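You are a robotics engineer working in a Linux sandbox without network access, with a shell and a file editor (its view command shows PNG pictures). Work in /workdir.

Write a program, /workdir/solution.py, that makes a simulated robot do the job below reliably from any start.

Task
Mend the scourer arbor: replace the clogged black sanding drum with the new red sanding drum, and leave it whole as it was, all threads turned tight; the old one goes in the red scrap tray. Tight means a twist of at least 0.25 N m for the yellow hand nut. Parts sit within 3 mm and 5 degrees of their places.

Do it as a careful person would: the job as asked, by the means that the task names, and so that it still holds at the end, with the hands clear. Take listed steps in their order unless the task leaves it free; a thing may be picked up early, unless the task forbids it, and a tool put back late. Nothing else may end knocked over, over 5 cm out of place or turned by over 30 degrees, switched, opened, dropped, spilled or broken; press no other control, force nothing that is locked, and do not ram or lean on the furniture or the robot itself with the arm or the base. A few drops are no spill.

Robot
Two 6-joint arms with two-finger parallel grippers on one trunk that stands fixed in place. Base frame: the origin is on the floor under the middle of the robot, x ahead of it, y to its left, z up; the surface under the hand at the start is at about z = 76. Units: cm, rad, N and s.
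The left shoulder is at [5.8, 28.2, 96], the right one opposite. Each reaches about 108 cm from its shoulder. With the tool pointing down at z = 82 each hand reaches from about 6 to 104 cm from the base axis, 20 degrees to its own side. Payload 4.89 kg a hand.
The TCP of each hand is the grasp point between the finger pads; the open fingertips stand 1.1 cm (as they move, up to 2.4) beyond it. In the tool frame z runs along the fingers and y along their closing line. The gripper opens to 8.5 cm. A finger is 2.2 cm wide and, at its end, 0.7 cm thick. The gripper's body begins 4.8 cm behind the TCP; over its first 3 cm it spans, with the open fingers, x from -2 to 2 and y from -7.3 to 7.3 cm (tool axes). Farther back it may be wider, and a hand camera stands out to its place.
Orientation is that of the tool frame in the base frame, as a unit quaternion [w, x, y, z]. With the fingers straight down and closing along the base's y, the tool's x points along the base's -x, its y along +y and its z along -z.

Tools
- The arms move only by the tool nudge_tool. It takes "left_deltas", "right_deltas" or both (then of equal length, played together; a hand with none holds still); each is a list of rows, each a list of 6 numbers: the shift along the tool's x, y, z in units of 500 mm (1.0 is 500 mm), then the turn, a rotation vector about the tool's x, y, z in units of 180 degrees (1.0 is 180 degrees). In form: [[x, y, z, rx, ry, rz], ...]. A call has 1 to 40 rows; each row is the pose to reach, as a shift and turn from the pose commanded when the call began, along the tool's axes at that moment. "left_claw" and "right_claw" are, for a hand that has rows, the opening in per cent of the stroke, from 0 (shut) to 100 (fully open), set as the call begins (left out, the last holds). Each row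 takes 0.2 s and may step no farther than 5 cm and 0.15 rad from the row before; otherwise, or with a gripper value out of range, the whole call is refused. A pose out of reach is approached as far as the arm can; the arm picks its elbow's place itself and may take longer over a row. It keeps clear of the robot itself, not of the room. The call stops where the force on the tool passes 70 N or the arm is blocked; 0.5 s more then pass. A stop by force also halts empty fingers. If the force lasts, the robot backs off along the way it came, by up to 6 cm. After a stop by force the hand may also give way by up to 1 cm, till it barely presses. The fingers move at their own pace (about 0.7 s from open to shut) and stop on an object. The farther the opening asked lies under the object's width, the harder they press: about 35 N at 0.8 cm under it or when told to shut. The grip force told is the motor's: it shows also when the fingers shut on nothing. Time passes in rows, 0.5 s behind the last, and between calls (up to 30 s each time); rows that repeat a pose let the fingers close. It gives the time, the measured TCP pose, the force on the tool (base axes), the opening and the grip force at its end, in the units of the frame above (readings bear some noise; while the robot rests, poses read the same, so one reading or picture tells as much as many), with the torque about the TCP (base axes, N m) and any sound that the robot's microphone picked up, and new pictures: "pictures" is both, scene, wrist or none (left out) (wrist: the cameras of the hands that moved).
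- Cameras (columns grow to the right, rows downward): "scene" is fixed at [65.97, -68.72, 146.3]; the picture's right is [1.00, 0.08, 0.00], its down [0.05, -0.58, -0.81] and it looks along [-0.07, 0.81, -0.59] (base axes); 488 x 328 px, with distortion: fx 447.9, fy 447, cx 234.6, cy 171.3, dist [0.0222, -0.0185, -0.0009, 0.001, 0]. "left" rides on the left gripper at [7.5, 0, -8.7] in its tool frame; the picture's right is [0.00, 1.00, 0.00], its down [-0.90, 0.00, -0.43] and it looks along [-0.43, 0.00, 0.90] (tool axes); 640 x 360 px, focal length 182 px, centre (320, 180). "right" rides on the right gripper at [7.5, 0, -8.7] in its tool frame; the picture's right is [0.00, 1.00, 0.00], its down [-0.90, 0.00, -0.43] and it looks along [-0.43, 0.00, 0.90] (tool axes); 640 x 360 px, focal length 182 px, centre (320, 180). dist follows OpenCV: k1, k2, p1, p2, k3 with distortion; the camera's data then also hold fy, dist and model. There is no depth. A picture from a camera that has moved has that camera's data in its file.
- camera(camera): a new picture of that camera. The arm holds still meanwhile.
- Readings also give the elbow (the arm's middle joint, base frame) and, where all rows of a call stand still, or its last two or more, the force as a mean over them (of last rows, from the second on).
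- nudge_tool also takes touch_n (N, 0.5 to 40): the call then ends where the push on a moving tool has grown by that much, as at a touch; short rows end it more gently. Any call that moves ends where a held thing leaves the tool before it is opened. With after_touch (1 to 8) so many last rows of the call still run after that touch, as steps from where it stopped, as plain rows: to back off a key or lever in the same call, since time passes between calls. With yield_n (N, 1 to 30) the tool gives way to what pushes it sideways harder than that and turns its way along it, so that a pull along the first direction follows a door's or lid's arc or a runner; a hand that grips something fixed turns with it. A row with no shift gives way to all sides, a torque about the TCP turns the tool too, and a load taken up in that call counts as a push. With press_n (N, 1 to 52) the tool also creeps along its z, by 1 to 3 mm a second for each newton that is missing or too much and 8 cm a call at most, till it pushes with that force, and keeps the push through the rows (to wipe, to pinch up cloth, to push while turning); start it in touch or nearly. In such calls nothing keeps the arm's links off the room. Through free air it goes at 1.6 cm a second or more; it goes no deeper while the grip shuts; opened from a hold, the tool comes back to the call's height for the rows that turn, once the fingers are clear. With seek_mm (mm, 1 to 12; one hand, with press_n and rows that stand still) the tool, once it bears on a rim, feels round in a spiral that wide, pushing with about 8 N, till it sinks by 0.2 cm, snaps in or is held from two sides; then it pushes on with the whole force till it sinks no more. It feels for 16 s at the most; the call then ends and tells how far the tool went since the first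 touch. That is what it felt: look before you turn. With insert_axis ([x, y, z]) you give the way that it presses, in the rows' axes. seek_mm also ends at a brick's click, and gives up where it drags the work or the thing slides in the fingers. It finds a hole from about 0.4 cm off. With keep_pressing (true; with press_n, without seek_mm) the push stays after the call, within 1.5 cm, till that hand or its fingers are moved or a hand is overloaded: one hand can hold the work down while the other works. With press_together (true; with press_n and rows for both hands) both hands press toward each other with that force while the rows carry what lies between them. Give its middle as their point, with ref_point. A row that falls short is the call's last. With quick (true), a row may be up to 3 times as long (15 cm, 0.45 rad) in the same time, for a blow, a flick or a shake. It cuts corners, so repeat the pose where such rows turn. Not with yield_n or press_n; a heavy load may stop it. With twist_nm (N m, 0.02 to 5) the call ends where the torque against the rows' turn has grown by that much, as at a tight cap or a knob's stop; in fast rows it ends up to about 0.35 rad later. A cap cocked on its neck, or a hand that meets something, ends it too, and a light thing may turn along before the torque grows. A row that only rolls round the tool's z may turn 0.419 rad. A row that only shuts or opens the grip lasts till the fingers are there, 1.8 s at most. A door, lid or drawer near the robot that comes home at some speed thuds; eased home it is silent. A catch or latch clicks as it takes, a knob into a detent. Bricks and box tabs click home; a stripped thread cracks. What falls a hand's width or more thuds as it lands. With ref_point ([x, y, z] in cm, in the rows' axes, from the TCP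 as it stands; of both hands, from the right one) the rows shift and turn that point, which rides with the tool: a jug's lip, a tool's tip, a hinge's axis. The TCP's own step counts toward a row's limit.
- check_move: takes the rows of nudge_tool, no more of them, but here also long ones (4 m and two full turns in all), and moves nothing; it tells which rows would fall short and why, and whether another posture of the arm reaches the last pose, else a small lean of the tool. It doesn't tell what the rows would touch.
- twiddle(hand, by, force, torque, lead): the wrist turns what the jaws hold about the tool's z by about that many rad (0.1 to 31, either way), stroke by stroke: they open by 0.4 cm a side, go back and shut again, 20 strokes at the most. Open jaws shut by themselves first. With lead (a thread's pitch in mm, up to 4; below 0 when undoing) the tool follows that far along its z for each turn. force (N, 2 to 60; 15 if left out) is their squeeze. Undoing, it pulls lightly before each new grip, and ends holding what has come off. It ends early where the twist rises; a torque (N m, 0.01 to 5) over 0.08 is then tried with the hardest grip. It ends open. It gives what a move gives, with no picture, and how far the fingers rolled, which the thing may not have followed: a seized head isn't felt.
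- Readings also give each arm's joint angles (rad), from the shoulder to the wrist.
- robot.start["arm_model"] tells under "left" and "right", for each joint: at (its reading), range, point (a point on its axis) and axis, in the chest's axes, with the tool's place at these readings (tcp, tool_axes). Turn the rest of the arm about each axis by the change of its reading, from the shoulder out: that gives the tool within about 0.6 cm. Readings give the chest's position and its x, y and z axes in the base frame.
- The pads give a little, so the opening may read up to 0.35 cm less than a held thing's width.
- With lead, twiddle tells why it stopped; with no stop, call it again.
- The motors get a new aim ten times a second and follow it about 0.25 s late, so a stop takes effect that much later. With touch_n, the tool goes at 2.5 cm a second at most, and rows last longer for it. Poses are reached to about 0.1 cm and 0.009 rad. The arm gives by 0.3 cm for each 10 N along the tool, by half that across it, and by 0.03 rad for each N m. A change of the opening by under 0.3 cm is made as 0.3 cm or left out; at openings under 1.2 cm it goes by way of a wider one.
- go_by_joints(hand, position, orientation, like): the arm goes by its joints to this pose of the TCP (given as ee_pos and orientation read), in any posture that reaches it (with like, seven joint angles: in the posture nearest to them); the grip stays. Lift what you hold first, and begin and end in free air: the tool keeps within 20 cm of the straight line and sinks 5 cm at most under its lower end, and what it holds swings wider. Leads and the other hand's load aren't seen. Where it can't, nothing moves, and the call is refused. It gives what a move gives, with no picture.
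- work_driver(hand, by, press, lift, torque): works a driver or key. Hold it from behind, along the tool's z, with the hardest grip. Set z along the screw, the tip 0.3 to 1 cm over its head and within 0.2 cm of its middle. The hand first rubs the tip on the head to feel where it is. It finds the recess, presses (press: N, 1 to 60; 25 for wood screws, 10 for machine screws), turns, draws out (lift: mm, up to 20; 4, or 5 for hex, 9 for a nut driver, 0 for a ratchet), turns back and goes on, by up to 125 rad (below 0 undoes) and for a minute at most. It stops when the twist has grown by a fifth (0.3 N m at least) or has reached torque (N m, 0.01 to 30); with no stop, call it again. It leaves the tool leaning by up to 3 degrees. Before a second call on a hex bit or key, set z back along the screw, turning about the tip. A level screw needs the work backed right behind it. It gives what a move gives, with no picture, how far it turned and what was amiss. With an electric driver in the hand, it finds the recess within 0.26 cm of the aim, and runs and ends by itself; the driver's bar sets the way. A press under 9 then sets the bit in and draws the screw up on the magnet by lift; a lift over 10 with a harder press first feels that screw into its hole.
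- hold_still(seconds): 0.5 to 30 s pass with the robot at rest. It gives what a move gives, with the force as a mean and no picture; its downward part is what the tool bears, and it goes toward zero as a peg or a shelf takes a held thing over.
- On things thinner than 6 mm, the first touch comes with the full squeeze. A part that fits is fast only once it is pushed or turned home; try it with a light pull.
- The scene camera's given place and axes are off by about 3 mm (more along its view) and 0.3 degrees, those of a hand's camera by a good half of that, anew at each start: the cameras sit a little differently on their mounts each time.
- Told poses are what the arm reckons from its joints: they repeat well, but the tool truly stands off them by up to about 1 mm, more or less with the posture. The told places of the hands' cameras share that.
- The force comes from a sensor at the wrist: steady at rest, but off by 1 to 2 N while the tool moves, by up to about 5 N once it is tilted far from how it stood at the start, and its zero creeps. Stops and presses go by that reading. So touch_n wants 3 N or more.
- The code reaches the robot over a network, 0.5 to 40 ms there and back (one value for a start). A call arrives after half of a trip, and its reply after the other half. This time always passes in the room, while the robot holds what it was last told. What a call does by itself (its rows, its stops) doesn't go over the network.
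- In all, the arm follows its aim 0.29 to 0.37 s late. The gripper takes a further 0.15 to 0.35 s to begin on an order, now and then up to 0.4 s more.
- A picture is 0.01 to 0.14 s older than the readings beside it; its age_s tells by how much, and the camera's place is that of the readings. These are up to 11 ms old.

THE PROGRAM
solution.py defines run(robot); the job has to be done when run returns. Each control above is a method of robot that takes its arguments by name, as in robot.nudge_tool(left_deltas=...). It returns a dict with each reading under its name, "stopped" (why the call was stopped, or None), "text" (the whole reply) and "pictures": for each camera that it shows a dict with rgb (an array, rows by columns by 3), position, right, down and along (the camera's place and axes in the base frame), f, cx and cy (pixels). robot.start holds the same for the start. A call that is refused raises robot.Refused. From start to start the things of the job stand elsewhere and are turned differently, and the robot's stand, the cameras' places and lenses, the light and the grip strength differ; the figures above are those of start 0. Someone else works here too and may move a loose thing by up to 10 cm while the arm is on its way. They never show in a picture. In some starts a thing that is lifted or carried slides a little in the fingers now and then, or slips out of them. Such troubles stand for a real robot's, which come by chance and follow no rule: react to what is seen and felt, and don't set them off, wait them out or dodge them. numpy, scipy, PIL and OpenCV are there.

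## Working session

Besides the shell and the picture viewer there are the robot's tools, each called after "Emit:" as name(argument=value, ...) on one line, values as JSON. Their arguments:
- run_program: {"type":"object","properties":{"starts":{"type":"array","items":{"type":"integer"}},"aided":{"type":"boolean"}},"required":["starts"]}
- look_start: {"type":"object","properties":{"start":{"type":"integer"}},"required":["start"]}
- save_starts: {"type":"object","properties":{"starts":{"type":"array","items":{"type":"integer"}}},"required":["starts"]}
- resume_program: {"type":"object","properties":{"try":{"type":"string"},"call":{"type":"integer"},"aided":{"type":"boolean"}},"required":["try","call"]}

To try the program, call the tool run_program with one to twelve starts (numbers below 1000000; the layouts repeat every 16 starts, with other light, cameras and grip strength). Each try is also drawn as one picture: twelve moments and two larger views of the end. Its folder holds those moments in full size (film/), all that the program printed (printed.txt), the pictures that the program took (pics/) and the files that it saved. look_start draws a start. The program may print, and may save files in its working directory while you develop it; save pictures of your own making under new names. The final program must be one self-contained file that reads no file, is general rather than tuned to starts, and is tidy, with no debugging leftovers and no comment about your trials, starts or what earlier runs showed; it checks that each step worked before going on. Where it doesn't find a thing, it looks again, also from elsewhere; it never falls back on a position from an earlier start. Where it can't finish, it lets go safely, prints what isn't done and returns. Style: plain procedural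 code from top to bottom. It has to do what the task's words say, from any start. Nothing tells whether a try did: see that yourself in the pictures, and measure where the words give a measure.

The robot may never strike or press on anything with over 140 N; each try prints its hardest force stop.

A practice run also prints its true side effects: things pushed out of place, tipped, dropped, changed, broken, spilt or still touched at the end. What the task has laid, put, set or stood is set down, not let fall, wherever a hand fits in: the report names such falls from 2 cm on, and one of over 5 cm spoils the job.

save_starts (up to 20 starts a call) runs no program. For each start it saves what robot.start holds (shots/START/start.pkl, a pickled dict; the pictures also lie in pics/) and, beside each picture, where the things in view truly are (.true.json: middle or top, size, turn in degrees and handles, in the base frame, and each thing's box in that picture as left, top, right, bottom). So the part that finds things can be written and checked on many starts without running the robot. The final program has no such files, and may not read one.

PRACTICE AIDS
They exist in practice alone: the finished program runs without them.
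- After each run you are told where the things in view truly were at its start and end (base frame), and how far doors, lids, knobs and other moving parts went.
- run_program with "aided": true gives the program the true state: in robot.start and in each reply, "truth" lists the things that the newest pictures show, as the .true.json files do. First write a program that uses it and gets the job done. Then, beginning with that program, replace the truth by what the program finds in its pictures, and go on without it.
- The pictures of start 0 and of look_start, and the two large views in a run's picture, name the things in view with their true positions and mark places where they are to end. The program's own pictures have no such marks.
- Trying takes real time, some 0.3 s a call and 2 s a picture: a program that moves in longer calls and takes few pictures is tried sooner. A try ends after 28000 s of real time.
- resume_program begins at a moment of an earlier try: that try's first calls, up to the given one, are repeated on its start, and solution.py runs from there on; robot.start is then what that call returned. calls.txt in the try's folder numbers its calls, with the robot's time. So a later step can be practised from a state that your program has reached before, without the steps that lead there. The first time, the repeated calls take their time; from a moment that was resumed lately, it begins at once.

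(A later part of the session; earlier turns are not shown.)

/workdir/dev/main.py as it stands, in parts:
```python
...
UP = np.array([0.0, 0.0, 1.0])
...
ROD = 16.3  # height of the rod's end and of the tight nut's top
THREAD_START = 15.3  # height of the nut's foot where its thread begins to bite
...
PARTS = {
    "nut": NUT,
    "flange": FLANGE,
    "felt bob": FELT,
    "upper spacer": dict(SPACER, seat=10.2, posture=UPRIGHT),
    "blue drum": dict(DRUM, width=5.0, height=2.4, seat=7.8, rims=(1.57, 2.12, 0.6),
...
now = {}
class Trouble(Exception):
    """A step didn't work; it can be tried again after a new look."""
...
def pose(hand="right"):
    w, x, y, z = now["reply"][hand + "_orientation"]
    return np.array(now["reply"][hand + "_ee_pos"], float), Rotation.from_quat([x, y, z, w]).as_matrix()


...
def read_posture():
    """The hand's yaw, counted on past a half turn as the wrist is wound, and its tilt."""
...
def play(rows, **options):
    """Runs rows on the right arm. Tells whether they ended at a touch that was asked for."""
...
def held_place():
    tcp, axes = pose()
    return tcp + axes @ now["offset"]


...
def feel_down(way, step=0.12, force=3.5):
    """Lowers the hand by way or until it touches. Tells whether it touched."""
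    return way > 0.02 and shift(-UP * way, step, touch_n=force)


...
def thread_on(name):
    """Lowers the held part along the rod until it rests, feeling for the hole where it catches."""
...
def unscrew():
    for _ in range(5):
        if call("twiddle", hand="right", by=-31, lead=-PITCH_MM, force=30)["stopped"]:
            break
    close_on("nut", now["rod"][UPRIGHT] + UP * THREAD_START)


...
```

```bash
cd /workdir && sed -n 420,830p dev/main.py; cat dev/tail.py
```

```text
    scores = [share_of(view, "teal", places, ring(4.3, PLATE_HEIGHT))
              + share_of(view, "yellow", places, ring(1.1, ROD, 8))
              + share_of(view, "blue", places, ring(1.0, 9.0, 8)) / 2
              + share_of(view, "wood", places, ring(9.5, 0)) / 2 for view in views]
    best = np.sum(scores, axis=0).argmax()
    return places[best] if np.max(scores, axis=0)[best] > 1.25 else None


# ---------------------------------------------------------------- measuring the arbor and the bench

def locate_arbor():
    """Finds the arbor roughly, confirms it from above, and takes the bench's colour from that picture."""
    guess = find_arbor([analyse(picture) for picture in now["robot"].start["pictures"].values()])
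    stands = itertools.cycle([(55, -15), (45, 5), (68, -5), (40, -25), (60, 15)])
    for _ in range(8):
        move(np.r_[next(stands), BENCH + 34] if guess is None else guess + VIEWPOINTS[0], (0, 0))
        view = hide_fingers(look())
        earlier, guess = guess, find_arbor([view])
        if earlier is not None and guess is not None and distance(guess, earlier) < 5:
            around = np.vstack([ring(radius, 0, 40) for radius in (9, 11, 13)])
            now["wood"] = np.median(sample(view["colours"]["tint"], project(view, guess + around[None]))[0], axis=0)
            now["arbor"] = guess
            return
    raise Failed("the arbor was not found")


def sight_nut(target, posture, span):
    """Looks at the tight nut from a pose. Gives the picture and the nut's place by that picture."""
    for aside in (0, 0.6, -0.6):
        move(target + (aside, aside, abs(aside)), posture)
        view = look()
        places = grid(now["arbor"] + UP * PARTS["nut"]["seat"], span, 0.15)
        match = face_match(view, "nut", places)
        nut = fit_part(view, "nut", places[match >= 0.9 * match.max()].mean(axis=0), 0.6, 0.4 * span)
        if nut is not None:
            return view, nut
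    raise Failed("the nut was not seen on the arbor")


def measure_arbor():
    """Feels the nut's height, and sights it from several sides to learn how the camera sits on the hand."""
    seat = UP * PARTS["nut"]["seat"]
    for height, span in ((27, 4), (23, 1.5)):
        now["arbor"] = sight_nut(now["arbor"] + UP * height, (0, 0), span)[1] - seat
    sights = [sight_nut(now["arbor"] + UP * 20.8, (yaw, 0), 1) for yaw in (80, 0, -90)]
    set_jaws(1.6)
    if not shift(-UP * 3.5, 0.12, touch_n=3):
        raise Failed("the nut was not felt")
    now["arbor"][2] = pose()[0][2] - fingertip(1.6) - ROD
    shift(UP * 3, 1.5)
    set_jaws(OPEN)
    for posture in (SLANTED, UPRIGHT):
        for height in (3.5, 0.3):
            sights.append(sight_nut(grip_point("nut", now["arbor"] + seat + UP * height, posture), posture, 1))
        shift(UP * 3.5, 2)
    top = UP * PARTS["nut"]["height"]
    pixels = [project(view, nut + top) for view, nut in sights]

    def misfits(unknown):
        centre, mount = unknown[:3], unknown[3:]
        errors = [project(placed_camera(view["picture"], mount), centre + top) - pixel
                  for (view, _), pixel in zip(sights, pixels)]
        return np.r_[np.ravel(errors) / 0.4, mount[:3] / 0.2, mount[3:] / 0.004,
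                     (centre - now["arbor"] - seat)[2] / 0.04]

    solved = least_squares(misfits, np.r_[now["arbor"] + seat, np.zeros(6)], loss="soft_l1", f_scale=2).x
    now["mount"] = solved[3:]
    now["arbor"][:2] = solved[:2]
    for posture, (view, _) in ((SLANTED, sights[-3]), (UPRIGHT, sights[-1])):
        nut = fit_part(analyse(view["picture"]), "nut", now["arbor"] + seat, 0.5)
        if nut is None:
            raise Failed("the views of the nut don't agree")
        now["rod"][posture] = nut - seat


def map_bench():
    """Notes where the bench is seen to be free of tall things, and how far each place lies from its edges."""
    move(now["arbor"] + VIEWPOINTS[0], (0, 0))
    bench = bench_map(hide_fingers(look()), "wood", 0, 1.0)[0]
    now["free"] = np.maximum.accumulate(bench[::-1], axis=0)[::-1]
    now["inland"] = ndimage.distance_transform_edt(bench)


def on_bench(view):
    """The places of a fine grid that the picture shows to lie on the bench."""
    bench, places = bench_map(view, "wood", 0, 0.35)
    near = ndimage.distance_transform_edt(~bench) * 0.35 < 2
    return places[near if now["tray"] is None else near | (distance(places, now["tray"]) < 5)]


def survey(name):
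    """Finds the tray and the loose parts anew, and looks from more places until it sees the named part."""
    places = now["places"]
    now["on rod"] = None
    for number, viewpoint in enumerate(VIEWPOINTS):
        travel(now["arbor"] + viewpoint, (0, 0))
        if now["reply"]["right_gripper_width"] < OPEN - 0.5:
            set_jaws(OPEN)
        view = hide_fingers(look())
        if number == 0:
            now["overview"] = view
        tray = find_tray(view)
        now["tray"] = now["tray"] if tray is None else tray
        found = {other: find_loose(view, other, grid(place, 1.4, 0.35)) for other, place in places.items()}
        if found.get(name) is None:
            now["on rod"] = find_on_rod(view, name)
        if now["on rod"] is None:
            found.setdefault(name, None)
        else:
            found.pop(name, None)
            places.pop(name, None)
        for other in [other for other, place in found.items() if place is None]:
            spots = on_bench(view)
            for place in found.values():
                spots = spots if place is None else spots[distance(spots, place) > 3.2]
            found[other] = find_loose(view, other, spots if other == name else spots[distance(spots, places[other]) < 13])
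        places.update({other: place for other, place in found.items() if place is not None})
        if (now["on rod"] is not None or found[name] is not None) and now["tray"] is not None:
            return
    raise Failed(f"the {name if now['tray'] is not None else 'tray'} was not found")


# ---------------------------------------------------------------- handling a part

def held_place():
    tcp, axes = pose()
    return tcp + axes @ now["offset"]


def close_on(name, place):
    part = PARTS[name]
    for _ in range(2):
        set_jaws(part["width"] - part["squeeze"])
        if gripping() and now["reply"]["right_gripper_width"] < part["width"] + 0.4:
            tcp, axes = pose()
            now["held"], now["offset"] = name, axes.T @ (place - tcp) * (1, 0, 1)
            now["places"].pop(name, None)
            return
    set_jaws(part["width"] + 1.5)
    raise Trouble("the fingers did not close on it")


def see_grip():
    """Sees where the held part sits between the fingers. Tells whether it was seen."""
    view, expected = look(), held_place()
    seen = fit_part(view, now["held"], expected, 1.2, 1.6)
    if seen is None:
        return False
    if abs(seen[2] - expected[2]) < 0.4:
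        sight = seen + UP * PARTS[now["held"]]["height"] - view["position"]
        seen = seen + sight * (expected[2] - seen[2]) / sight[2]
    tcp, axes = pose()
    now["offset"] = axes.T @ (seen - tcp)
    return True


def feel_down(way, step=0.12, force=3.5):
    """Lowers the hand by way or until it touches. Tells whether it touched."""
    return way > 0.02 and shift(-UP * way, step, touch_n=force)


def pick(name, tilts):
    """Takes a part off the bench, with the first of the tilts that has room. Gives the posture."""
    place = now["places"][name]
    postures = [posture for tilt in tilts for posture in postures_at(place, tilt)]
    costs = [crowding(name, place, posture) for posture in postures]
    posture = postures[np.argmin([cost + 1000 * (cost > 0 and tilt > 0) for cost, (_, tilt) in zip(costs, postures)])]
    travel(grip_point(name, place, posture) + UP * HOVER, posture)
    set_jaws(PARTS[name]["width"] + 2)
    view = look()
    place = find_loose(view, name, grid(place, 2, 0.2))
    place = None if place is None else fit_part(view, name, place, 0.6)
    if place is None:
        raise Trouble("it is not where it was seen")
    target = grip_point(name, place, posture)
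    move(target + UP * (HOVER - 1), posture)
    if feel_down(pose()[0][2] - target[2], 0.35, 5):
        raise Trouble("the fingers met something on the way down")
    close_on(name, place)
    shift(UP * 1.5, 0.5)
    if not see_grip() or np.linalg.norm(now["offset"] - grip_offset(name, posture[1])) > 0.6:
        raise Trouble("it sits badly in the fingers")
    return posture


def set_down(place, posture, play_room):
    """Lowers the held part onto a place and lets go. Keeps hold and tells so if it meets anything else."""
    name = now["held"]
    travel(place + UP * HOVER - tool_axes(posture) @ now["offset"], posture)
    seen = see_grip()
    touched = feel_down(held_place()[2] - place[2] - 0.8, 0.4) or feel_down(1.6)
    if not touched or held_place()[2] - place[2] > (0.8 if seen else 2.0):
        shift(UP * 3, 1)
        return False
    now["places"][name] = np.r_[held_place()[:2], place[2]]
    set_jaws(PARTS[name]["width"] + play_room)
    shift(UP * HOVER, 1.5)
    return True


def park():
    name = now["held"]
    posture = (-90.0, 45.0 * (read_posture()[1] > 20))
    for spot in parking_spots(name, posture):
        if set_down(spot, posture, 1.6):
            return
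    raise Failed(f"no place was found to put the {name} down")


def scrap():
    """Sets the held drum into the tray, after a last look at the tray from close by."""
    tilt = 45.0 * (read_posture()[1] > 20)
    travel(now["tray"] + (0, -12, ROD + 5), (-90, tilt))
    tray = find_tray(look(), HELD_ROW)
    now["tray"] = now["tray"] if tray is None else tray
    place = now["tray"] + UP * TRAY_FLOOR
    posture = min(postures_at(place, tilt), key=lambda posture: crowding("old drum", place, posture, "tray"))
    if tilt > 0 and crowding("old drum", place, posture, "tray") > 0:
        park()
    elif not set_down(place, posture, 0.8):
        raise Trouble("it did not come to rest on the tray's floor")


def grip_on_rod(name):
    part = PARTS[name]
    posture, rod = part["posture"], now["rod"][part["posture"]]
    height = now["on rod"][2] - rod[2]
    place = rod + UP * (part["seat"] if height < part["seat"] + 0.5 else height)
    target = grip_point(name, place, posture)
    travel(grip_point(name, rod + UP * (ROD + 2), posture), posture)
    set_jaws(part["width"] + 2)
    if feel_down(pose()[0][2] - target[2] - 0.6, 0.5, 5) or feel_down(pose()[0][2] - target[2], 0.15, 5):
        if pose()[0][2] > target[2] + 0.25:
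            raise Trouble("the fingers met something on the way down")
    close_on(name, place)


def lift_off_rod():
    """Draws the held part up off the rod. Tells whether it came free."""
    way = now["arbor"][2] + ROD + 1 - held_place()[2]
    return way < 0 or not shift(UP * way, 0.45, touch_n=12)


def aim_at_rod(name):
    """Brings the held part's hole over the end of the rod."""
    posture = PARTS[name]["posture"]
    over = now["rod"][posture] + UP * (ROD + 0.7)
    travel(over + UP * 2 - tool_axes(posture) @ now["offset"], posture)
    for _ in range(4):
        if not see_grip():
            raise Trouble("it is not seen between the fingers")
        miss = over - held_place()
        if np.linalg.norm(miss[:2]) < 0.04 and abs(miss[2]) < 0.5:
            return
        shift(miss, 1)


def thread_on(name):
    """Lowers the held part along the rod until it rests, feeling for the hole where it catches."""
    part = PARTS[name]
    rest = THREAD_START if name == "nut" else part["seat"]
    for _ in range(4):
        for height, step in ((max(ROD - 3, rest + 0.7), 0.13), (rest + 0.7, 0.4), (rest - 0.6, 0.12)):
            if feel_down(held_place()[2] - now["arbor"][2] - height, step):
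                break
        see_grip()
        if held_place()[2] - now["arbor"][2] < rest + 0.35:
            return
        play(np.zeros((3, 6)), press_n=6, seek_mm=4, insert_axis=[float(v) for v in pose()[1].T @ -UP])
        see_grip()
    raise Trouble("it does not slide down the rod")


def unscrew():
    for _ in range(5):
        if call("twiddle", hand="right", by=-31, lead=-PITCH_MM, force=30)["stopped"]:
            break
    close_on("nut", now["rod"][UPRIGHT] + UP * THREAD_START)


def tighten():
    """Screws the nut down, then turns it on by hair's breadths and notes the twist that it bears."""
    now["held"] = None
    for _ in range(5):
        if call("twiddle", hand="right", by=31, lead=PITCH_MM, force=30, torque=TWIST)["stopped"]:
            break
    close_on("nut", now["rod"][UPRIGHT] + UP * PARTS["nut"]["seat"])
    slack = now["reply"]["right_wrist_torque"][2]
    for _ in range(40):
        play([[0, 0, 0, 0, 0, 0.005 / np.pi]] * 2)
        now["twist"] = now["reply"]["right_wrist_torque"][2] - slack
        if now["twist"] > 0.33:
            return


def let_go():
    """Puts down whatever is still held, as safely as can be, and lifts the hand."""
    for _ in range(3):
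        name, now["held"] = now["held"], None
        try:
            call("hold_still", seconds=1.5)
            if name and gripping():
                now["held"] = name
                if distance(held_place(), now["arbor"]) > 2 or lift_off_rod():
                    park()
                else:
                    feel_down(ROD, 0.4)
                    set_jaws(PARTS[name]["width"] + 1.6)
            shift(UP * 3, 1)
            return
        except Trouble:
            continue


# ---------------------------------------------------------------- the job

def take_off(name):
    if now["on rod"] is None:
        pick(name, [0.0])
    else:
        grip_on_rod(name)
        if name == "nut":
            unscrew()
        if not lift_off_rod():
            raise Trouble("it binds on the rod")
    if name == "old drum":
        scrap()
    else:
        park()


def is_off(name):
    if name not in now["places"]:
        return False
    return name != "old drum" or distance(now["places"][name], now["tray"]) < 3.5


def put_on(name):
    part = PARTS[name]
    if now["on rod"] is not None:
        grip_on_rod(name)
    elif pick(name, [part["posture"][1], 0.0])[1] == part["posture"][1]:
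        aim_at_rod(name)
    else:
        park()
        return
    thread_on(name)
    if name == "nut":
        tighten()
    set_jaws(part["width"] + 1.6)


def is_on(name):
    if now["on rod"] is None or now["on rod"][2] - now["arbor"][2] > PARTS[name]["seat"] + 0.5:
        return False
    return name != "nut" or now["twist"] > 0.3


def work_on(name, action, is_done):
    """Repeats an action on a part, each time after a new look, until a look shows it done."""
    for _ in range(TRIES):
        survey(name)
        if is_done(name):
            return
        try:
            action(name)
        except Trouble as trouble:
            print(f"The {name}: {trouble}. Looking again.")
            let_go()
    survey(name)
    if not is_done(name):
        raise Failed(f"the {name} could not be brought to its place")


def run(robot):
    now.clear()
    now.update(robot=robot, reply=robot.start, wood=WOOD, mount=np.zeros(6), rod={}, places={},
               tray=None, held=None, twist=0.0)
    steps = [(f"take off the {name}", name, take_off, is_off) for name in KEPT]
    steps.append(("put the old drum in the tray", "old drum", take_off, is_off))
    steps += [(f"fit the {name}", name, put_on, is_on) for name in ["new drum"] + KEPT[::-1]]
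    steps.append(("see that the old drum is in the tray", "old drum", take_off, is_off))
    try:
        clear_left_arm()
        locate_arbor()
        measure_arbor()
        map_bench()
        survey("new drum")
        while steps:
            work_on(*steps[0][1:])
            steps.pop(0)
        print(f"Done: the arbor is whole, its nut bears {now['twist']:.2f} N m, and the old drum is in the tray.")
    except (Failed, Trouble, robot.Refused) as reason:
        print(f"Stopped: {reason}. Not done: {'; '.join(step[0] for step in steps)}.")
        try:
            let_go()
        except (Failed, robot.Refused) as reason:
            print(f"The hand could not let go: {reason}.")


# ---- development only: tracing
import functools as _ft, os as _os
np.set_printoptions(precision=2, suppress=True, linewidth=200)
_log = open("trace.txt", "w")
_count = [0]
def _say(*a):
    print(f"{now['reply']['t']:6.0f}", *a, file=_log, flush=True)
def _rel(x):
    if isinstance(x, np.ndarray) and x.shape == (3,) and "arbor" in now and x[2] > 50: return x - now["arbor"]
    return x
def _short(x):
    if isinstance(x, dict): return "view"
    if isinstance(x, np.ndarray) and x.size > 6: return f"<{len(x)}>"
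    if isinstance(x, (tuple, list)): return "(" + " ".join(_short(y) for y in x) + ")"
    if isinstance(x, float): return f"{x:.2f}"
    return str(_rel(x)) if not callable(x) else x.__name__
def _wrap(name, enter=False):
    f = globals()[name]
    @_ft.wraps(f)
    def g(*a, **k):
        if enter: _say("==", name, _short(a))
        r = f(*a, **k)
        if not enter: _say("  ", name, _short(a), "->", _short(r))
        return r
    globals()[name] = g
for _n in "fit_part find_on_rod parking_spots feel_down".split(): _wrap(_n)
for _n in "take_off put_on pick set_down scrap grip_on_rod aim_at_rod thread_on unscrew tighten let_go lift_off_rod".split(): _wrap(_n, True)
_call, _look, _survey, _measure, _see = call, look, survey, measure_arbor, see_grip
def call(control, **k):
    r = _call(control, **k)
    heard = [l for l in r["text"].split("\n") if l.startswith("heard")]
    if r["stopped"] or heard or control == "twiddle" or "press_n" in k or "right_claw" in k or (k.get("right_deltas") and len(k["right_deltas"]) == 2 and k["right_deltas"][0][:5] == [0] * 5):
        _say("   call", control, [x for x in k if "deltas" not in x], _rel(pose()[0]), "F", r.get("right_mean force", r["right_ft_force"]), "Tz", r["right_wrist_torque"][2], "w", r["right_gripper_width"], "g", r["right_grip_force"], (r["stopped"] or "")[:130], heard or "", r.get("fingers rolled", ""))
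    return r
def look():
    import pickle
    r = now["robot"].camera(camera="right")
    p = r["pictures"]["right"]
    _count[0] += 1
    d = dict(p, truth=r.get("truth"), now={k: v for k, v in now.items() if k not in ("robot", "reply", "overview")}, tcp=pose())
    pickle.dump(d, open(f"p{_count[0]:03d}.pkl", "wb"))
    now["truth"] = r.get("truth")
    _say("   look", _count[0])
    return analyse(p)
def _true(name):
    key = {"upper spacer": "spacer", "lower spacer": "spacer", "old drum": "black", "new drum": "new red", "blue drum": "blue", "felt bob": "felt"}.get(name, name)
    return [(np.array(t["centre"]) - UP * PARTS[name]["height"] / 2 - now["arbor"], t.get("tilt")) for t in now["truth"] or [] if key in t["name"] and "size" in t]
def survey(name):
    try: _survey(name)
    finally: _say("survey", name, "rod", _rel(now["on rod"]), "tray", _rel(now["tray"]), {k: tuple(np.round(_rel(v)[:2], 1).tolist()) for k, v in now["places"].items()}, _true(name) or "")
def measure_arbor():
    _measure()
    _say("arbor", now["arbor"], "mount", now["mount"] * [1, 1, 1, 57, 57, 57], {k: v - now["arbor"] for k, v in now["rod"].items()}, "wood", now["wood"])
def see_grip():
    r = _see()
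    _say("   grip", r, "off-nominal", pose()[1] @ (now["offset"] - grip_offset(now["held"], 45 * (read_posture()[1] > 20))), "at", _rel(held_place()), _true(now["held"]) or "")
    return r
```

```bash
cd /workdir && python - <<'E'
s=open('dev/main.py').read()
a=s.index('def thread_on(name):'); b=s.index('def unscrew():')
s=s[:a]+'''def thread_on(name):
    """Lowers the held part along the rod until it rests, feeling for the hole where it catches."""
    height = THREAD_START if name == "nut" else PARTS[name]["seat"]
    rest = now["arbor"][2] + height
    stages = ((max(ROD - 3 - height, 0.7), 0.13), (0.7, 0.4), (-2.0, 0.12))
    gap = np.inf
    for _ in range(6):
        if not any(feel_down(held_place()[2] - rest - until, step) for until, step in stages):
            raise Trouble("it met nothing on the way down")
        earlier, gap = gap, held_place()[2] - rest
        if gap < 0.35:
            return
        if gap > earlier - 0.1:
            break
        play(np.zeros((3, 6)), press_n=7, seek_mm=4, insert_axis=[float(v) for v in pose()[1].T @ -UP])
    if gap > 1.6 or name == "nut":
        raise Trouble("it does not slide down the rod")


'''+s[b:]
s=s.replace('''    if abs(seen[2] - expected[2]) < 0.4:
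''','''    if abs(seen[2] - expected[2]) < (0.9 if read_posture()[1] > 20 else 0.45):
''')
open('dev/main.py','w').write(s)
E
cat dev/main.py dev/tail.py > solution.py; python -c "import solution"; rm -f trace.txt; ls runs
```

```text
002_start0
003_start0
004_start0
005_start0
006_start0
007_start0
007_start1
007_start14
008_start0
008_start1
008_start14
008_start2
```

Emit:
run_program(starts=[0,3], aided=true)

```text
start 0: the program ran to its end; ended at 1036 s after 372 calls; force stops 0; side effects: none; picture: runs/010_start0/film.png
truly, at the start (base frame, cm): new red sanding drum middle [57.1, -12.9, 77.5], turned 39.0 degrees; arbor spacer middle [61.0, -1.0, 83.2], turned -90.0 degrees; blue sanding drum middle [61.0, -1.0, 85.0], turned -90.0 degrees; felt bob middle [61.0, -1.0, 88.4], turned -90.0 degrees; arbor flange middle [61.0, -1.0, 89.9], turned -90.0 degrees; yellow hand nut middle [61.0, -1.0, 91.3], turned -90.0 degrees; clogged black sanding drum middle [61.0, -1.0, 81.1], turned -90.0 degrees; red scrap tray top [51.0, 24.0, 76.4], turned -90.0 degrees; red scrap tray middle [51.0, 24.0, 77.5], turned -90.0 degrees; low carton front flap middle [81.2, -26.0, 81.9], turned to -60.0 degrees (shut 0.0, open 150.0); low carton left flap middle [91.5, -11.5, 91.4], turned to 110.0 degrees (shut 0.0, open 150.0)
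truly, at the end (base frame, cm): new red sanding drum middle [61.0, -1.0, 81.1], turned 39.0 degrees; arbor spacer middle [61.0, -1.0, 83.2], turned -91.0 degrees; blue sanding drum middle [61.0, -1.0, 85.0], turned -91.0 degrees; felt bob middle [61.0, -1.0, 88.4], turned -90.0 degrees; arbor flange middle [61.0, -1.0, 89.9], turned -89.0 degrees; yellow hand nut middle [61.0, -1.0, 91.3], turned 29.0 degrees; clogged black sanding drum middle [50.8, 24.4, 77.9], turned -90.0 degrees; red scrap tray top [51.0, 24.0, 76.4], turned -90.0 degrees; low carton left flap middle [91.5, -11.5, 91.4], turned to 110.0 degrees (shut 0.0, open 150.0); low carton front flap middle [81.2, -26.0, 81.9], turned to -60.0 degrees (shut 0.0, open 150.0)
truly, parts that move: low carton front flap turns from 0 (shut) to 150 (open) degrees: -60 at the start, -60 to -60 on the way, -60 at the end; low carton left flap turns from 0 (shut) to 150 (open) degrees: 110 at the start, 110 to 110 on the way, 110 at the end; low carton back flap turns from 0 (shut) to 150 (open) degrees: 125 at the start, 125 to 125 on the way, 125 at the end; low carton right flap turns from 0 (shut) to 150 (open) degrees: 176 at the start, 176 to 176 on the way, 176 at the end
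Done: the arbor is whole, its nut bears 0.48 N m, and the old drum is in the tray.

start 3: the program ran to its end; ended at 1220 s after 438 calls; force stops 0; side effects: none; picture: runs/010_start3/film.png
truly, at the start (base frame, cm): new red sanding drum middle [61.6, -23.6, 77.5], turned -95.0 degrees; arbor spacer middle [56.0, -1.0, 83.2], turned -90.0 degrees; blue sanding drum middle [56.0, -1.0, 85.0], turned -90.0 degrees; felt bob middle [56.0, -1.0, 88.4], turned -90.0 degrees; arbor flange middle [56.0, -1.0, 89.9], turned -90.0 degrees; yellow hand nut middle [56.0, -1.0, 91.3], turned -90.0 degrees; clogged black sanding drum middle [56.0, -1.0, 81.1], turned -90.0 degrees; red scrap tray top [46.0, 24.0, 76.4], turned -90.0 degrees; low carton front flap middle [76.2, -26.0, 81.9], turned to -60.0 degrees (shut 0.0, open 150.0); red scrap tray middle [46.0, 24.0, 77.5], turned -90.0 degrees; arbor leaflet middle [84.4, 12.7, 89.3], turned -51.0 degrees; low carton left flap middle [86.5, -11.5, 91.4], turned to 110.0 degrees (shut 0.0, open 150.0); low carton right flap middle [86.5, -44.5, 86.2], turned to 176.0 degrees (shut 0.0, open 150.0)
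truly, at the end (base frame, cm): new red sanding drum middle [56.0, -1.0, 81.1], turned -51.0 degrees; arbor spacer middle [56.0, -1.0, 83.2], turned -95.0 degrees; blue sanding drum middle [56.0, -1.0, 85.0], turned -108.0 degrees; felt bob middle [56.0, -1.0, 88.4], turned -85.0 degrees; arbor flange middle [56.0, -1.0, 89.9], turned -89.0 degrees; yellow hand nut middle [56.0, -1.0, 91.3], turned 33.0 degrees; clogged black sanding drum middle [46.1, 24.5, 77.9], turned -90.0 degrees; red scrap tray top [46.0, 24.0, 76.4], turned -90.0 degrees; low carton left flap middle [86.5, -11.5, 91.4], turned to 110.0 degrees (shut 0.0, open 150.0); low carton front flap middle [76.2, -26.0, 81.9], turned to -60.0 degrees (shut 0.0, open 150.0)
truly, parts that move: low carton front flap turns from 0 (shut) to 150 (open) degrees: -60 at the start, -60 to -60 on the way, -60 at the end; low carton left flap turns from 0 (shut) to 150 (open) degrees: 110 at the start, 110 to 110 on the way, 110 at the end; low carton right flap turns from 0 (shut) to 150 (open) degrees: 176 at the start, 176 to 176 on the way, 176 at the end; low carton back flap turns from 0 (shut) to 150 (open) degrees: 125 at the start, 125 to 125 on the way, 125 at the end
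The felt bob: it slipped in the fingers. Looking again.
Done: the arbor is whole, its nut bears 0.40 N m, and the old drum is in the tray.
```

View /workdir/runs/010_start0/film.png

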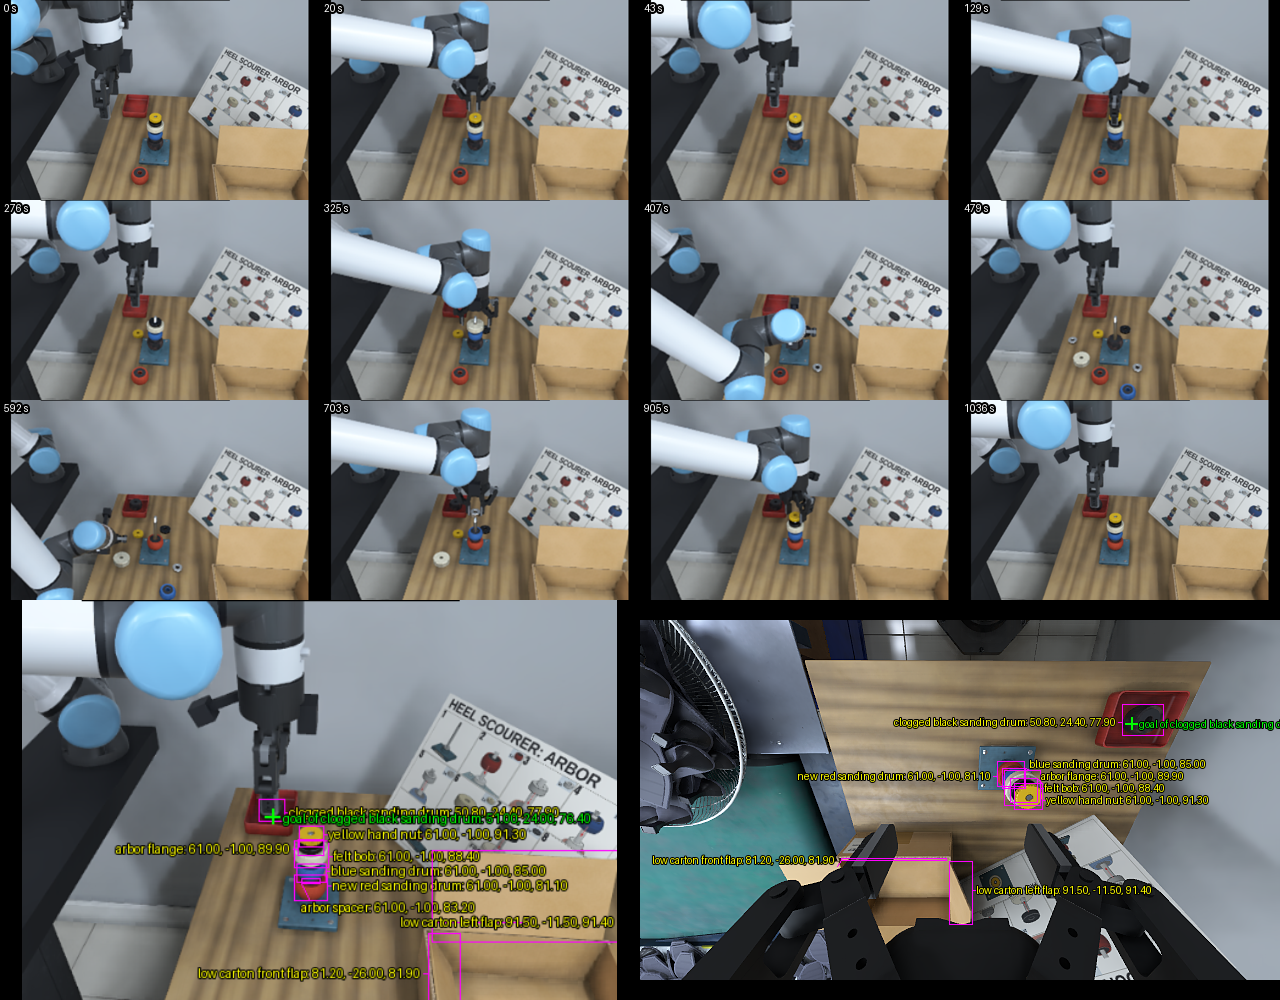

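```bash
cd /workdir && ls runs/010_start0 | head -20; cut -c1-230 runs/010_start0/trace.txt | grep -v "look \|call nudge_tool \['right_claw'\]" | head -150
```

```text
calls.txt
film
film.png
p001.pkl
p002.pkl
p003.pkl
p004.pkl
p005.pkl
p006.pkl
p007.pkl
p008.pkl
p009.pkl
p010.pkl
p011.pkl
p012.pkl
p013.pkl
p014.pkl
p015.pkl
p016.pkl
p017.pkl
     6    fit_part (view nut [ 0.52  1.24 14.4 ] 0.60 1.60) -> [ 0.33  1.12 15.03]
     8    fit_part (view nut [-0.11  0.09 14.4 ] 0.60 0.60) -> [ 0.09  0.04 14.22]
    11    fit_part (view nut [ 0.31 -0.54 14.4 ] 0.60 0.40) -> [ 0.18 -1.37 15.37]
    14    fit_part (view nut [-0.18  0.06 14.4 ] 0.60 0.40) -> [-0.09  0.01 14.44]
    17    fit_part (view nut [ 0.49  0.53 14.4 ] 0.60 0.40) -> [ 0.6   0.41 14.22]
    25    call nudge_tool ['touch_n'] [ 0.01  0.09 18.29] F [-0.1, -0.2, 0.8] Tz 0.02 w 1.6 g 0.1 stopped in row 25 (right hand): the force on the tool changed by as much as was asked; the commanded pose now lies on the row's li  
    32    fit_part (view nut [ 0.5   0.12 14.4 ] 0.60 0.40) -> [ 0.58  0.05 15.02]
    33    fit_part (view nut [ 0.5   0.11 14.4 ] 0.60 0.40) -> [ 0.59 -0.01 15.02]
    36    fit_part (view nut [ 0.5   0.35 14.4 ] 0.60 0.40) -> [ 0.59  0.39 14.7 ]
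    37    fit_part (view nut [ 0.38  0.48 14.4 ] 0.60 0.40) -> [ 0.6   0.35 14.54]
    39    fit_part (view nut [ 0.   0.  14.4] 0.50) -> [-0.01 -0.02 14.4 ]
    39    fit_part (view nut [ 0.   0.  14.4] 0.50) -> [ 0.01  0.07 14.4 ]
    39 arbor [60.95 -1.25 75.97] mount [-0.08  0.29  0.12  0.13  0.05  0.05] {(-90.0, 45.0): array([-0.01, -0.02,  0.  ]), (-90.0, 0.0): array([0.01, 0.07, 0.  ])} wood [ 0.15 -0.25  4.78]
    44    find_on_rod (view new drum) -> None
    44 survey new drum rod None tray [-10.13  25.37   0.  ] {'new drum': (-4.0, -12.0)} [(array([ -3.85, -11.65,   0.03]), 0)]
    45    find_on_rod (view nut) -> [ 0.    0.   14.45]
    45 survey nut rod [ 0.    0.   14.45] tray [-10.12  25.37   0.  ] {'new drum': (-4.0, -11.7)} [(array([ 0.05,  0.25, 14.38]), 0)]
    45 == take_off (nut)
    45 == grip_on_rod (nut)
    52    feel_down (3.29 0.50 5) -> False
    54    feel_down (0.58 0.15 5) -> False
    56 == unscrew ()
   129    call twiddle ['hand', 'by', 'lead', 'force'] [-0.    0.27 17.68] F [-0.03, 0.16, -0.06] Tz 0.0 w 5.6 g 0.1   -17.279
   197    call twiddle ['hand', 'by', 'lead', 'force'] [ 0.02  0.26 18.03] F [0.48, -0.06, -0.4] Tz 0.01 w 5.68 g 0.0   -12.566
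   246    call twiddle ['hand', 'by', 'lead', 'force'] [ 0.03  0.29 18.8 ] F [0.8, 0.0, -0.9] Tz 0.0 w 3.8 g 35.0 it has come off its thread and is still held  -9.425
   248 == lift_off_rod ()
   249    parking_spots (nut (-90.00 0.00)) -> ([-7.  8.  0.] [-11.  -3.   0.] [ 2. 12.  0.])
   249 == set_down ([-7.  8.  0.] (-90.00 0.00) 1.60)
   262    fit_part (view nut [-6.99  7.99  4.46] 1.20 1.60) -> [-6.99  7.84  5.  ]
   262    grip True off-nominal [-0.01 -0.14 -0.2 ] at [-6.99  7.84  5.  ] [(array([-6.95,  7.95,  4.98]), 0)]
   265    feel_down (4.20 0.40) -> False
   267    call nudge_tool ['touch_n'] [-6.93  8.06  3.01] F [0.2, -0.5, 0.8] Tz -0.01 w 3.8 g 35.2 stopped in row 10 (right hand): the force on the tool changed by as much as was asked; the commanded pose now lies on the row's li 
   267    feel_down (1.60) -> True
   278 survey nut rod None tray [-10.13  25.37   0.  ] {'new drum': (-4.0, -12.0), 'nut': (-6.9, 7.9)} [(array([-6.95,  8.05, -0.02]), 0)]
   279    find_on_rod (view flange) -> [ 0.   0.  13.3]
   279 survey flange rod [ 0.   0.  13.3] tray [-10.12  25.37   0.  ] {'new drum': (-4.0, -12.0), 'nut': (-6.9, 7.6)} [(array([ 0.05,  0.25, 13.43]), 0)]
   279 == take_off (flange)
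   279 == grip_on_rod (flange)
   287    feel_down (4.19 0.50 5) -> False
   289    feel_down (0.61 0.15 5) -> False
   291 == lift_off_rod ()
   294    parking_spots (flange (-90.00 0.00)) -> ([ 3. 12.  0.] [-11.  -4.   0.] [ 8. -8.  0.])
   294 == set_down ([ 3. 12.  0.] (-90.00 0.00) 1.60)
   299    fit_part (view flange [ 2.99 12.04  4.51] 1.20 1.60) -> [ 3.02 12.17  4.64]
   299    grip True off-nominal [0.03 0.15 0.01] at [ 3.02 12.08  4.51] [(array([ 3.05, 12.15,  4.53]), 0)]
   302    feel_down (3.71 0.40) -> False
   305    call nudge_tool ['touch_n'] [ 3.   11.97  2.46] F [0.9, -0.4, 0.6] Tz 0.01 w 4.2 g 31.8 stopped in row 10 (right hand): the force on the tool changed by as much as was asked; the commanded pose now lies on the row's li  
   305    feel_down (1.60) -> True
   315 survey flange rod None tray [-10.    25.37   0.  ] {'new drum': (-4.0, -11.7), 'nut': (-6.9, 7.9), 'flange': (3.0, 12.1)} [(array([ 3.05, 12.25,  0.03]), 0)]
   317    find_on_rod (view felt bob) -> [ 0.    0.   11.55]
   317 survey felt bob rod [ 0.    0.   11.55] tray [-10.12  25.37   0.  ] {'new drum': (-4.0, -12.0), 'nut': (-6.9, 7.6), 'flange': (2.7, 12.1)} [(array([ 0.05,  0.25, 11.43]), 0)]
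   317 == take_off (felt bob)
   317 == grip_on_rod (felt bob)
   325    feel_down (6.38 0.50 5) -> False
   327    feel_down (0.62 0.15 5) -> False
   329 == lift_off_rod ()
   333    parking_spots (felt bob (-90.00 0.00)) -> ([-11.  -5.   0.] [  6. -13.   0.] [-15.   2.   0.])
   333 == set_down ([-11.  -5.   0.] (-90.00 0.00) 1.60)
   338    fit_part (view felt bob [-10.98  -5.03   4.5 ] 1.20 1.60) -> [-11.    -5.08   4.42]
   338    grip True off-nominal [-0.02 -0.07 -0.03] at [-11.    -5.01   4.5 ] [(array([-10.95,  -4.85,   4.53]), 1)]
   341    feel_down (3.70 0.40) -> False
   344    call nudge_tool ['touch_n'] [-10.96  -5.     2.33] F [0.6, -0.7, 0.5] Tz 0.0 w 5.4 g 5.0 stopped in row 10 (right hand): the force on the tool changed by as much as was asked; the commanded pose now lies on the row's li 
   344    feel_down (1.60) -> True
   354 survey felt bob rod None tray [-10.13  25.37   0.  ] {'new drum': (-4.0, -11.7), 'nut': (-6.9, 7.9), 'flange': (3.0, 12.1), 'felt bob': (-11.0, -5.1)} [(array([-10.95,  -4.85,   0.03]), 0)]
   356    find_on_rod (view upper spacer) -> [0.  0.  9.9]
   356 survey upper spacer rod [0.  0.  9.9] tray [-10.12  25.37   0.  ] {'new drum': (-4.0, -12.0), 'nut': (-6.9, 7.9), 'flange': (2.7, 12.1), 'felt bob': (-11.0, -5.1)} [(array([0.05, 0.25, 6.63]), 0), (array([ 0.05,  0.25, 10.2
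   356 == take_off (upper spacer)
   356 == grip_on_rod (upper spacer)
   365    feel_down (7.50 0.50 5) -> False
   367    feel_down (0.63 0.15 5) -> False
   369 == lift_off_rod ()
   373    parking_spots (upper spacer (-90.00 0.00)) -> ([ 8. -7.  0.] [  5. -16.   0.] [-16.   4.   0.])
   373 == set_down ([ 8. -7.  0.] (-90.00 0.00) 1.60)
   378    fit_part (view upper spacer [ 7.93 -6.94  4.45] 1.20 1.60) -> [ 7.92 -6.98  4.45]
   378    grip True off-nominal [-0.01 -0.08 -0.  ] at [ 7.92 -6.98  4.45] [(array([0.05, 0.25, 6.63]), 0), (array([ 7.95, -6.75,  4.53]), 0)]
   381    feel_down (3.65 0.40) -> False
   384    call nudge_tool ['touch_n'] [ 7.94 -6.93  2.6 ] F [0.1, -0.7, 0.8] Tz 0.0 w 3.2 g 30.3 stopped in row 10 (right hand): the force on the tool changed by as much as was asked; the commanded pose now lies on the row's li  
   384    feel_down (1.60) -> True
   394 survey upper spacer rod None tray [-10.13  25.37   0.  ] {'new drum': (-4.0, -12.0), 'nut': (-6.9, 7.6), 'flange': (3.0, 12.1), 'felt bob': (-11.0, -5.4), 'upper spacer': (7.9, -7.0)} [(array([0.05, 0.25, 6.63]), 0), (array
   395    find_on_rod (view blue drum) -> [0.   0.   7.95]
   395 survey blue drum rod [0.   0.   7.95] tray [-10.13  25.37   0.  ] {'new drum': (-4.0, -12.0), 'nut': (-6.9, 7.6), 'flange': (3.0, 12.1), 'felt bob': (-11.0, -5.4), 'upper spacer': (7.9, -7.0)} [(array([0.05, 0.25, 7.83]), 0
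   395 == take_off (blue drum)
   395 == grip_on_rod (blue drum)
   406    feel_down (9.94 0.50 5) -> False
   407    feel_down (0.59 0.15 5) -> False
   410 == lift_off_rod ()
   415    parking_spots (blue drum (-90.00 45.00)) -> ([  5. -17.   0.] [-16.   3.   0.] [ -2. -22.   0.])
   415 == set_down ([  5. -17.   0.] (-90.00 45.00) 1.60)
   421    fit_part (view blue drum [  5.09 -16.96   4.46] 1.20 1.60) -> [  5.06 -16.91   4.51]
   421    grip True off-nominal [-0.04 -0.06  0.01] at [  5.06 -16.9    4.46] [(array([  5.05, -16.65,   4.53]), 0)]
   424    feel_down (3.66 0.40) -> False
   426    call nudge_tool ['touch_n'] [  5.08 -17.59   2.57] F [2.2, 0.3, -0.1] Tz 0.2 w 5.0 g 13.3 stopped in row 10 (right hand): the force on the tool changed by as much as was asked; the commanded pose now lies on the row's li
   426    feel_down (1.60) -> True
   437 survey blue drum rod None tray [-10.12  25.37   0.  ] {'new drum': (-4.0, -11.7), 'nut': (-6.9, 7.9), 'flange': (3.0, 12.1), 'felt bob': (-11.0, -5.1), 'upper spacer': (7.9, -7.0), 'blue drum': (5.0, -16.9)} [(array([  5.05
   438    find_on_rod (view lower spacer) -> [0.  0.  6.3]
   438 survey lower spacer rod [0.  0.  6.3] tray [-10.12  25.37   0.  ] {'new drum': (-4.0, -11.7), 'nut': (-6.9, 7.6), 'flange': (2.7, 12.1), 'felt bob': (-11.0, -5.1), 'upper spacer': (7.9, -7.0), 'blue drum': (5.0, -16.9)} [(a
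   438 == take_off (lower spacer)
   438 == grip_on_rod (lower spacer)
   449    feel_down (11.03 0.50 5) -> False
   451    feel_down (0.63 0.15 5) -> False
   453 == lift_off_rod ()
   459    parking_spots (lower spacer (-90.00 45.00)) -> ([-16.   4.   0.] [ -6. -21.   0.] [-13. -15.   0.])
   459 == set_down ([-16.   4.   0.] (-90.00 45.00) 1.60)
   465    fit_part (view lower spacer [-15.89   4.03   4.48] 1.20 1.60) -> [-15.92   4.19   3.9 ]
   465    grip True off-nominal [-0.03  0.06 -0.04] at [-15.93   4.09   4.48] [(array([-15.85,   4.25,   4.53]), 0), (array([ 7.95, -6.75,  0.03]), 0)]
   468    feel_down (3.68 0.40) -> False
   470    call nudge_tool ['touch_n'] [-15.89   3.1    2.72] F [1.8, -0.7, 0.0] Tz 0.2 w 3.2 g 29.9 stopped in row 10 (right hand): the force on the tool changed by as much as was asked; the commanded pose now lies on the row's li
   470    feel_down (1.60) -> True
   481 survey lower spacer rod None tray [-10.12  25.37   0.  ] {'new drum': (-4.0, -11.7), 'nut': (-6.9, 7.6), 'flange': (3.0, 12.1), 'felt bob': (-11.0, -5.1), 'upper spacer': (7.9, -7.0), 'blue drum': (5.0, -16.9), 'lower space
   482    find_on_rod (view old drum) -> [0.  0.  3.5]
   482 survey old drum rod [0.  0.  3.5] tray [-10.12  25.37   0.  ] {'new drum': (-4.0, -11.7), 'nut': (-6.9, 7.9), 'flange': (2.7, 12.1), 'felt bob': (-11.0, -5.1), 'upper spacer': (7.9, -7.0), 'blue drum': (4.7, -16.9), 'lower 
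   482 == take_off (old drum)
   482 == grip_on_rod (old drum)
   494    feel_down (14.16 0.50 5) -> False
   496    feel_down (0.54 0.15 5) -> False
   498 == lift_off_rod ()
   505 == scrap ()
   509 == set_down ([-10.12  25.37   0.4 ] (-90.00 45.00) 0.80)
   512    fit_part (view old drum [-10.14  25.36   4.85] 1.20 1.60) -> [-10.17  25.27   5.11]
   512    grip True off-nominal [-0.03 -0.1  -0.02] at [-10.17  25.32   4.85] [(array([-10.15,  25.65,   4.83]), 0)]
   516    feel_down (3.65 0.40) -> False
   518    call nudge_tool ['touch_n'] [-10.1   24.79   2.93] F [2.1, 0.2, 0.1] Tz 0.22 w 5.6 g 29.1 stopped in row 11 (right hand): the force on the tool changed by as much as was asked; the commanded pose now lies on the row's li
   518    feel_down (1.60) -> True
   529 survey old drum rod None tray [-10.12  25.37   0.  ] {'new drum': (-4.0, -11.7), 'nut': (-6.9, 7.9), 'flange': (2.7, 12.1), 'felt bob': (-11.0, -5.1), 'upper spacer': (7.9, -7.0), 'blue drum': (5.0, -16.9), 'lower spacer': 
   530 survey new drum rod None tray [-10.12  25.37   0.  ] {'new drum': (-4.0, -11.7), 'nut': (-6.9, 7.9), 'flange': (2.7, 12.1), 'felt bob': (-11.0, -5.1), 'upper spacer': (7.9, -7.0), 'blue drum': (5.0, -16.9), 'lower spacer': 
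   530 == put_on (new drum)
   530 == pick (new drum (45.00 0.00))
   537    fit_part (view new drum [ -4.  -11.9   0. ] 0.60) -> [ -3.86 -11.84   0.  ]
   541    feel_down (3.52 0.35 5) -> False
   545    fit_part (view new drum [ -3.86 -11.82   1.43] 1.20 1.60) -> [ -3.91 -11.81   1.43]
   545    grip True off-nominal [-0.05  0.05 -0.1 ] at [ -3.91 -11.81   1.43] [(array([ -3.85, -11.65,   1.53]), 0)]
   545 == aim_at_rod (new drum)
   550    fit_part (view new drum [-0.06  0.05 18.95] 1.20 1.60) -> [-0.05  0.03 18.91]
   550    grip True off-nominal [-0.04  0.02 -0.1 ] at [-0.05  0.02 18.95] [(array([-0.05,  0.25, 19.03]), 0)]
   551    fit_part (view new drum [ 0.05 -0.08 16.96] 1.20 1.60) -> [ 0.04 -0.03 16.93]
   551    grip True off-nominal [-0.06  0.07 -0.1 ] at [ 0.04 -0.03 16.96] [(array([ 0.05,  0.15, 17.03]), 1)]
   553    fit_part (view new drum [-0.04 -0.03 17.05] 1.20 1.60) -> [-0.03 -0.06 16.97]
   553    grip True off-nominal [-0.05  0.03 -0.1 ] at [-0.03 -0.07 17.05] [(array([ 0.05,  0.15, 17.03]), 1)]
   554    fit_part (view new drum [-0.02 -0.07 17.04] 1.20 1.60) -> [-0.02 -0.06 17.  ]
   554    grip True off-nominal [-0.05  0.03 -0.1 ] at [-0.02 -0.07 17.04] [(array([ 0.05,  0.15, 17.03]), 1)]
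   556 == thread_on (new drum)
   562    feel_down (3.61 0.13) -> False
   568    feel_down (8.98 0.40) -> False
   570    call nudge_tool ['touch_n'] [ 0.06 -0.58  6.15] F [2.0, 0.5, 0.1] Tz 0.2 w 5.52 g 12.1 stopped in row 10 (right hand): the force on the tool changed by as much as was asked; the commanded pose now lies on the row's li  
   570    feel_down (2.76 0.12) -> True
   579    find_on_rod (view new drum) -> [0.  0.  3.8]
   579 survey new drum rod [0.  0.  3.8] tray [-10.12  25.37   0.  ] {'nut': (-6.9, 7.9), 'flange': (2.7, 12.1), 'felt bob': (-11.0, -5.1), 'upper spacer': (7.9, -7.0), 'blue drum': (5.0, -16.9), 'lower spacer': (-15.9, 4.1), 'old
   580 survey lower spacer rod None tray [-10.12  25.37   0.  ] {'nut': (-6.9, 7.6), 'flange': (3.0, 12.1), 'felt bob': (-11.0, -5.1), 'upper spacer': (7.9, -7.0), 'blue drum': (5.0, -16.9), 'lower spacer': (-15.9, 4.1), 'old drum
   580 == put_on (lower spacer)
   580 == pick (lower spacer (45.00 0.00))
```

```bash
cd /workdir && cut -c1-170 runs/010_start0/trace.txt | grep -v "look \|fit_part" | awk '$1>=770' | head -90
```

```text
   776    call nudge_tool ['right_claw'] [ 3.03 12.09  6.99] F [-0.18, -0.03, -0.38] Tz 0.02 w 6.24 g 0.0   
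   780    feel_down (3.50 0.35 5) -> False
   782    call nudge_tool ['right_claw'] [ 2.99 12.09  2.47] F [-0.37, 0.0, -0.54] Tz 0.02 w 4.2 g 30.7   
   784    grip True off-nominal [ 0.01 -0.05 -0.  ] at [ 3.02 12.01  1.5 ] [(array([ 3.05, 12.15,  1.53]), 0)]
   784 == aim_at_rod (flange)
   789    grip True off-nominal [-0.01  0.01 -0.  ] at [-0.05  0.08 18.9 ] [(array([-0.05,  0.25, 18.93]), 0)]
   790    grip True off-nominal [-0.04 -0.01 -0.  ] at [ 0.05  0.13 17.09] [(array([ 0.15,  0.25, 17.13]), 0)]
   791    grip True off-nominal [-0.04  0.01 -0.  ] at [-0.03  0.02 16.97] [(array([ 0.05,  0.15, 17.03]), 0)]
   793    grip True off-nominal [-0.03  0.02 -0.  ] at [ 0.06  0.12 17.  ] [(array([ 0.05,  0.25, 17.03]), 0)]
   794 == thread_on (flange)
   799    feel_down (2.86 0.13) -> False
   799    feel_down (0.00 0.40) -> False
   802    call nudge_tool ['touch_n'] [-0.    0.08 15.81] F [0.0, 0.2, -1.1] Tz 0.03 w 4.2 g 31.6 stopped in row 10 (right hand): the force on the tool changed by as much
   802    feel_down (2.70 0.12) -> True
   804    call nudge_tool ['right_claw'] [-0.    0.09 15.81] F [0.02, -0.04, -0.86] Tz 0.03 w 5.84 g 0.1   
   810    call nudge_tool ['right_claw'] [ -3.97 -10.02  31.96] F [0.24, 0.23, -1.16] Tz -0.01 w 8.52 g 0.1   
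   810    find_on_rod (view flange) -> [ 0.    0.   13.25]
   810 survey flange rod [ 0.    0.   13.25] tray [-10.12  25.37   0.  ] {'nut': (-6.9, 7.9), 'old drum': (-10.5, 25.0)} [(array([ 0.05,  0.25, 13.43]), 0)]
   811 survey nut rod None tray [-10.12  25.37   0.  ] {'nut': (-6.9, 7.9), 'old drum': (-10.5, 25.0)} [(array([-6.95,  8.05, -0.02]), 0)]
   811 == put_on (nut)
   811 == pick (nut (0.00 0.00))
   818    call nudge_tool ['right_claw'] [-6.89  7.84  7.21] F [-0.17, -0.06, -0.77] Tz 0.02 w 5.84 g 0.2   
   822    feel_down (3.54 0.35 5) -> False
   824    call nudge_tool ['right_claw'] [-6.92  7.92  2.73] F [-0.2, -0.1, -0.27] Tz 0.01 w 3.8 g 29.2   
   826    grip True off-nominal [-0.03 -0.06  0.02] at [-6.98  7.86  1.54] [(array([-6.95,  8.05,  1.58]), 0)]
   826 == aim_at_rod (nut)
   831    grip True off-nominal [-0.02 -0.06  0.02] at [-0.01  0.07 18.98] [(array([ 0.05,  0.25, 18.98]), 0)]
   832    grip True off-nominal [-0.03 -0.1   0.02] at [-0.01  0.04 16.94] [(array([ 0.05,  0.25, 16.98]), 0)]
   832 == thread_on (nut)
   835    feel_down (0.94 0.13) -> False
   836    feel_down (0.03 0.40) -> False
   838    call nudge_tool ['touch_n'] [ 0.04  0.11 18.04] F [-0.2, 0.2, -1.1] Tz 0.04 w 3.8 g 29.2 stopped in row 8 (right hand): the force on the tool changed by as much
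   838    feel_down (2.74 0.12) -> True
   838 == tighten ()
   905    call twiddle ['hand', 'by', 'lead', 'force', 'torque'] [ 0.06  0.31 17.85] F [-0.12, -0.08, -0.61] Tz 0.01 w 5.6 g 0.0   16.406
   975    call twiddle ['hand', 'by', 'lead', 'force', 'torque'] [ 0.02  0.24 17.61] F [-0.1, -0.12, -0.88] Tz 0.0 w 5.68 g 0.1   15.708
  1025    call twiddle ['hand', 'by', 'lead', 'force', 'torque'] [ 0.06  0.29 17.6 ] F [0.14, 0.05, -0.89] Tz 0.01 w 5.6 g 0.0 the twist at the wrist rose to the torque a
  1027    call nudge_tool ['right_claw'] [ 0.06  0.29 17.61] F [-0.02, -0.05, 0.15] Tz 0.04 w 3.72 g 34.4   
  1028    call nudge_tool [] [ 0.06  0.28 17.6 ] F [0.9, 0.9, -0.9] Tz 0.52 w 3.68 g 34.1   
  1030    call nudge_tool ['right_claw'] [ 0.06  0.29 17.6 ] F [-0.15, -0.18, -1.0] Tz 0.01 w 5.4 g 0.1   
  1035    call nudge_tool ['right_claw'] [-4.06 -9.91 32.09] F [0.14, 0.25, -0.78] Tz -0.01 w 8.48 g 0.0   
  1035    find_on_rod (view nut) -> [ 0.   0.  14.4]
  1035 survey nut rod [ 0.   0.  14.4] tray [-10.25  25.37   0.  ] {'old drum': (-10.5, 25.0)} [(array([ 0.05,  0.25, 14.38]), 0)]
  1036 survey old drum rod None tray [-10.12  25.37   0.  ] {'old drum': (-10.5, 25.0)} [(array([-10.15,  25.65,   0.43]), 0)]
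```

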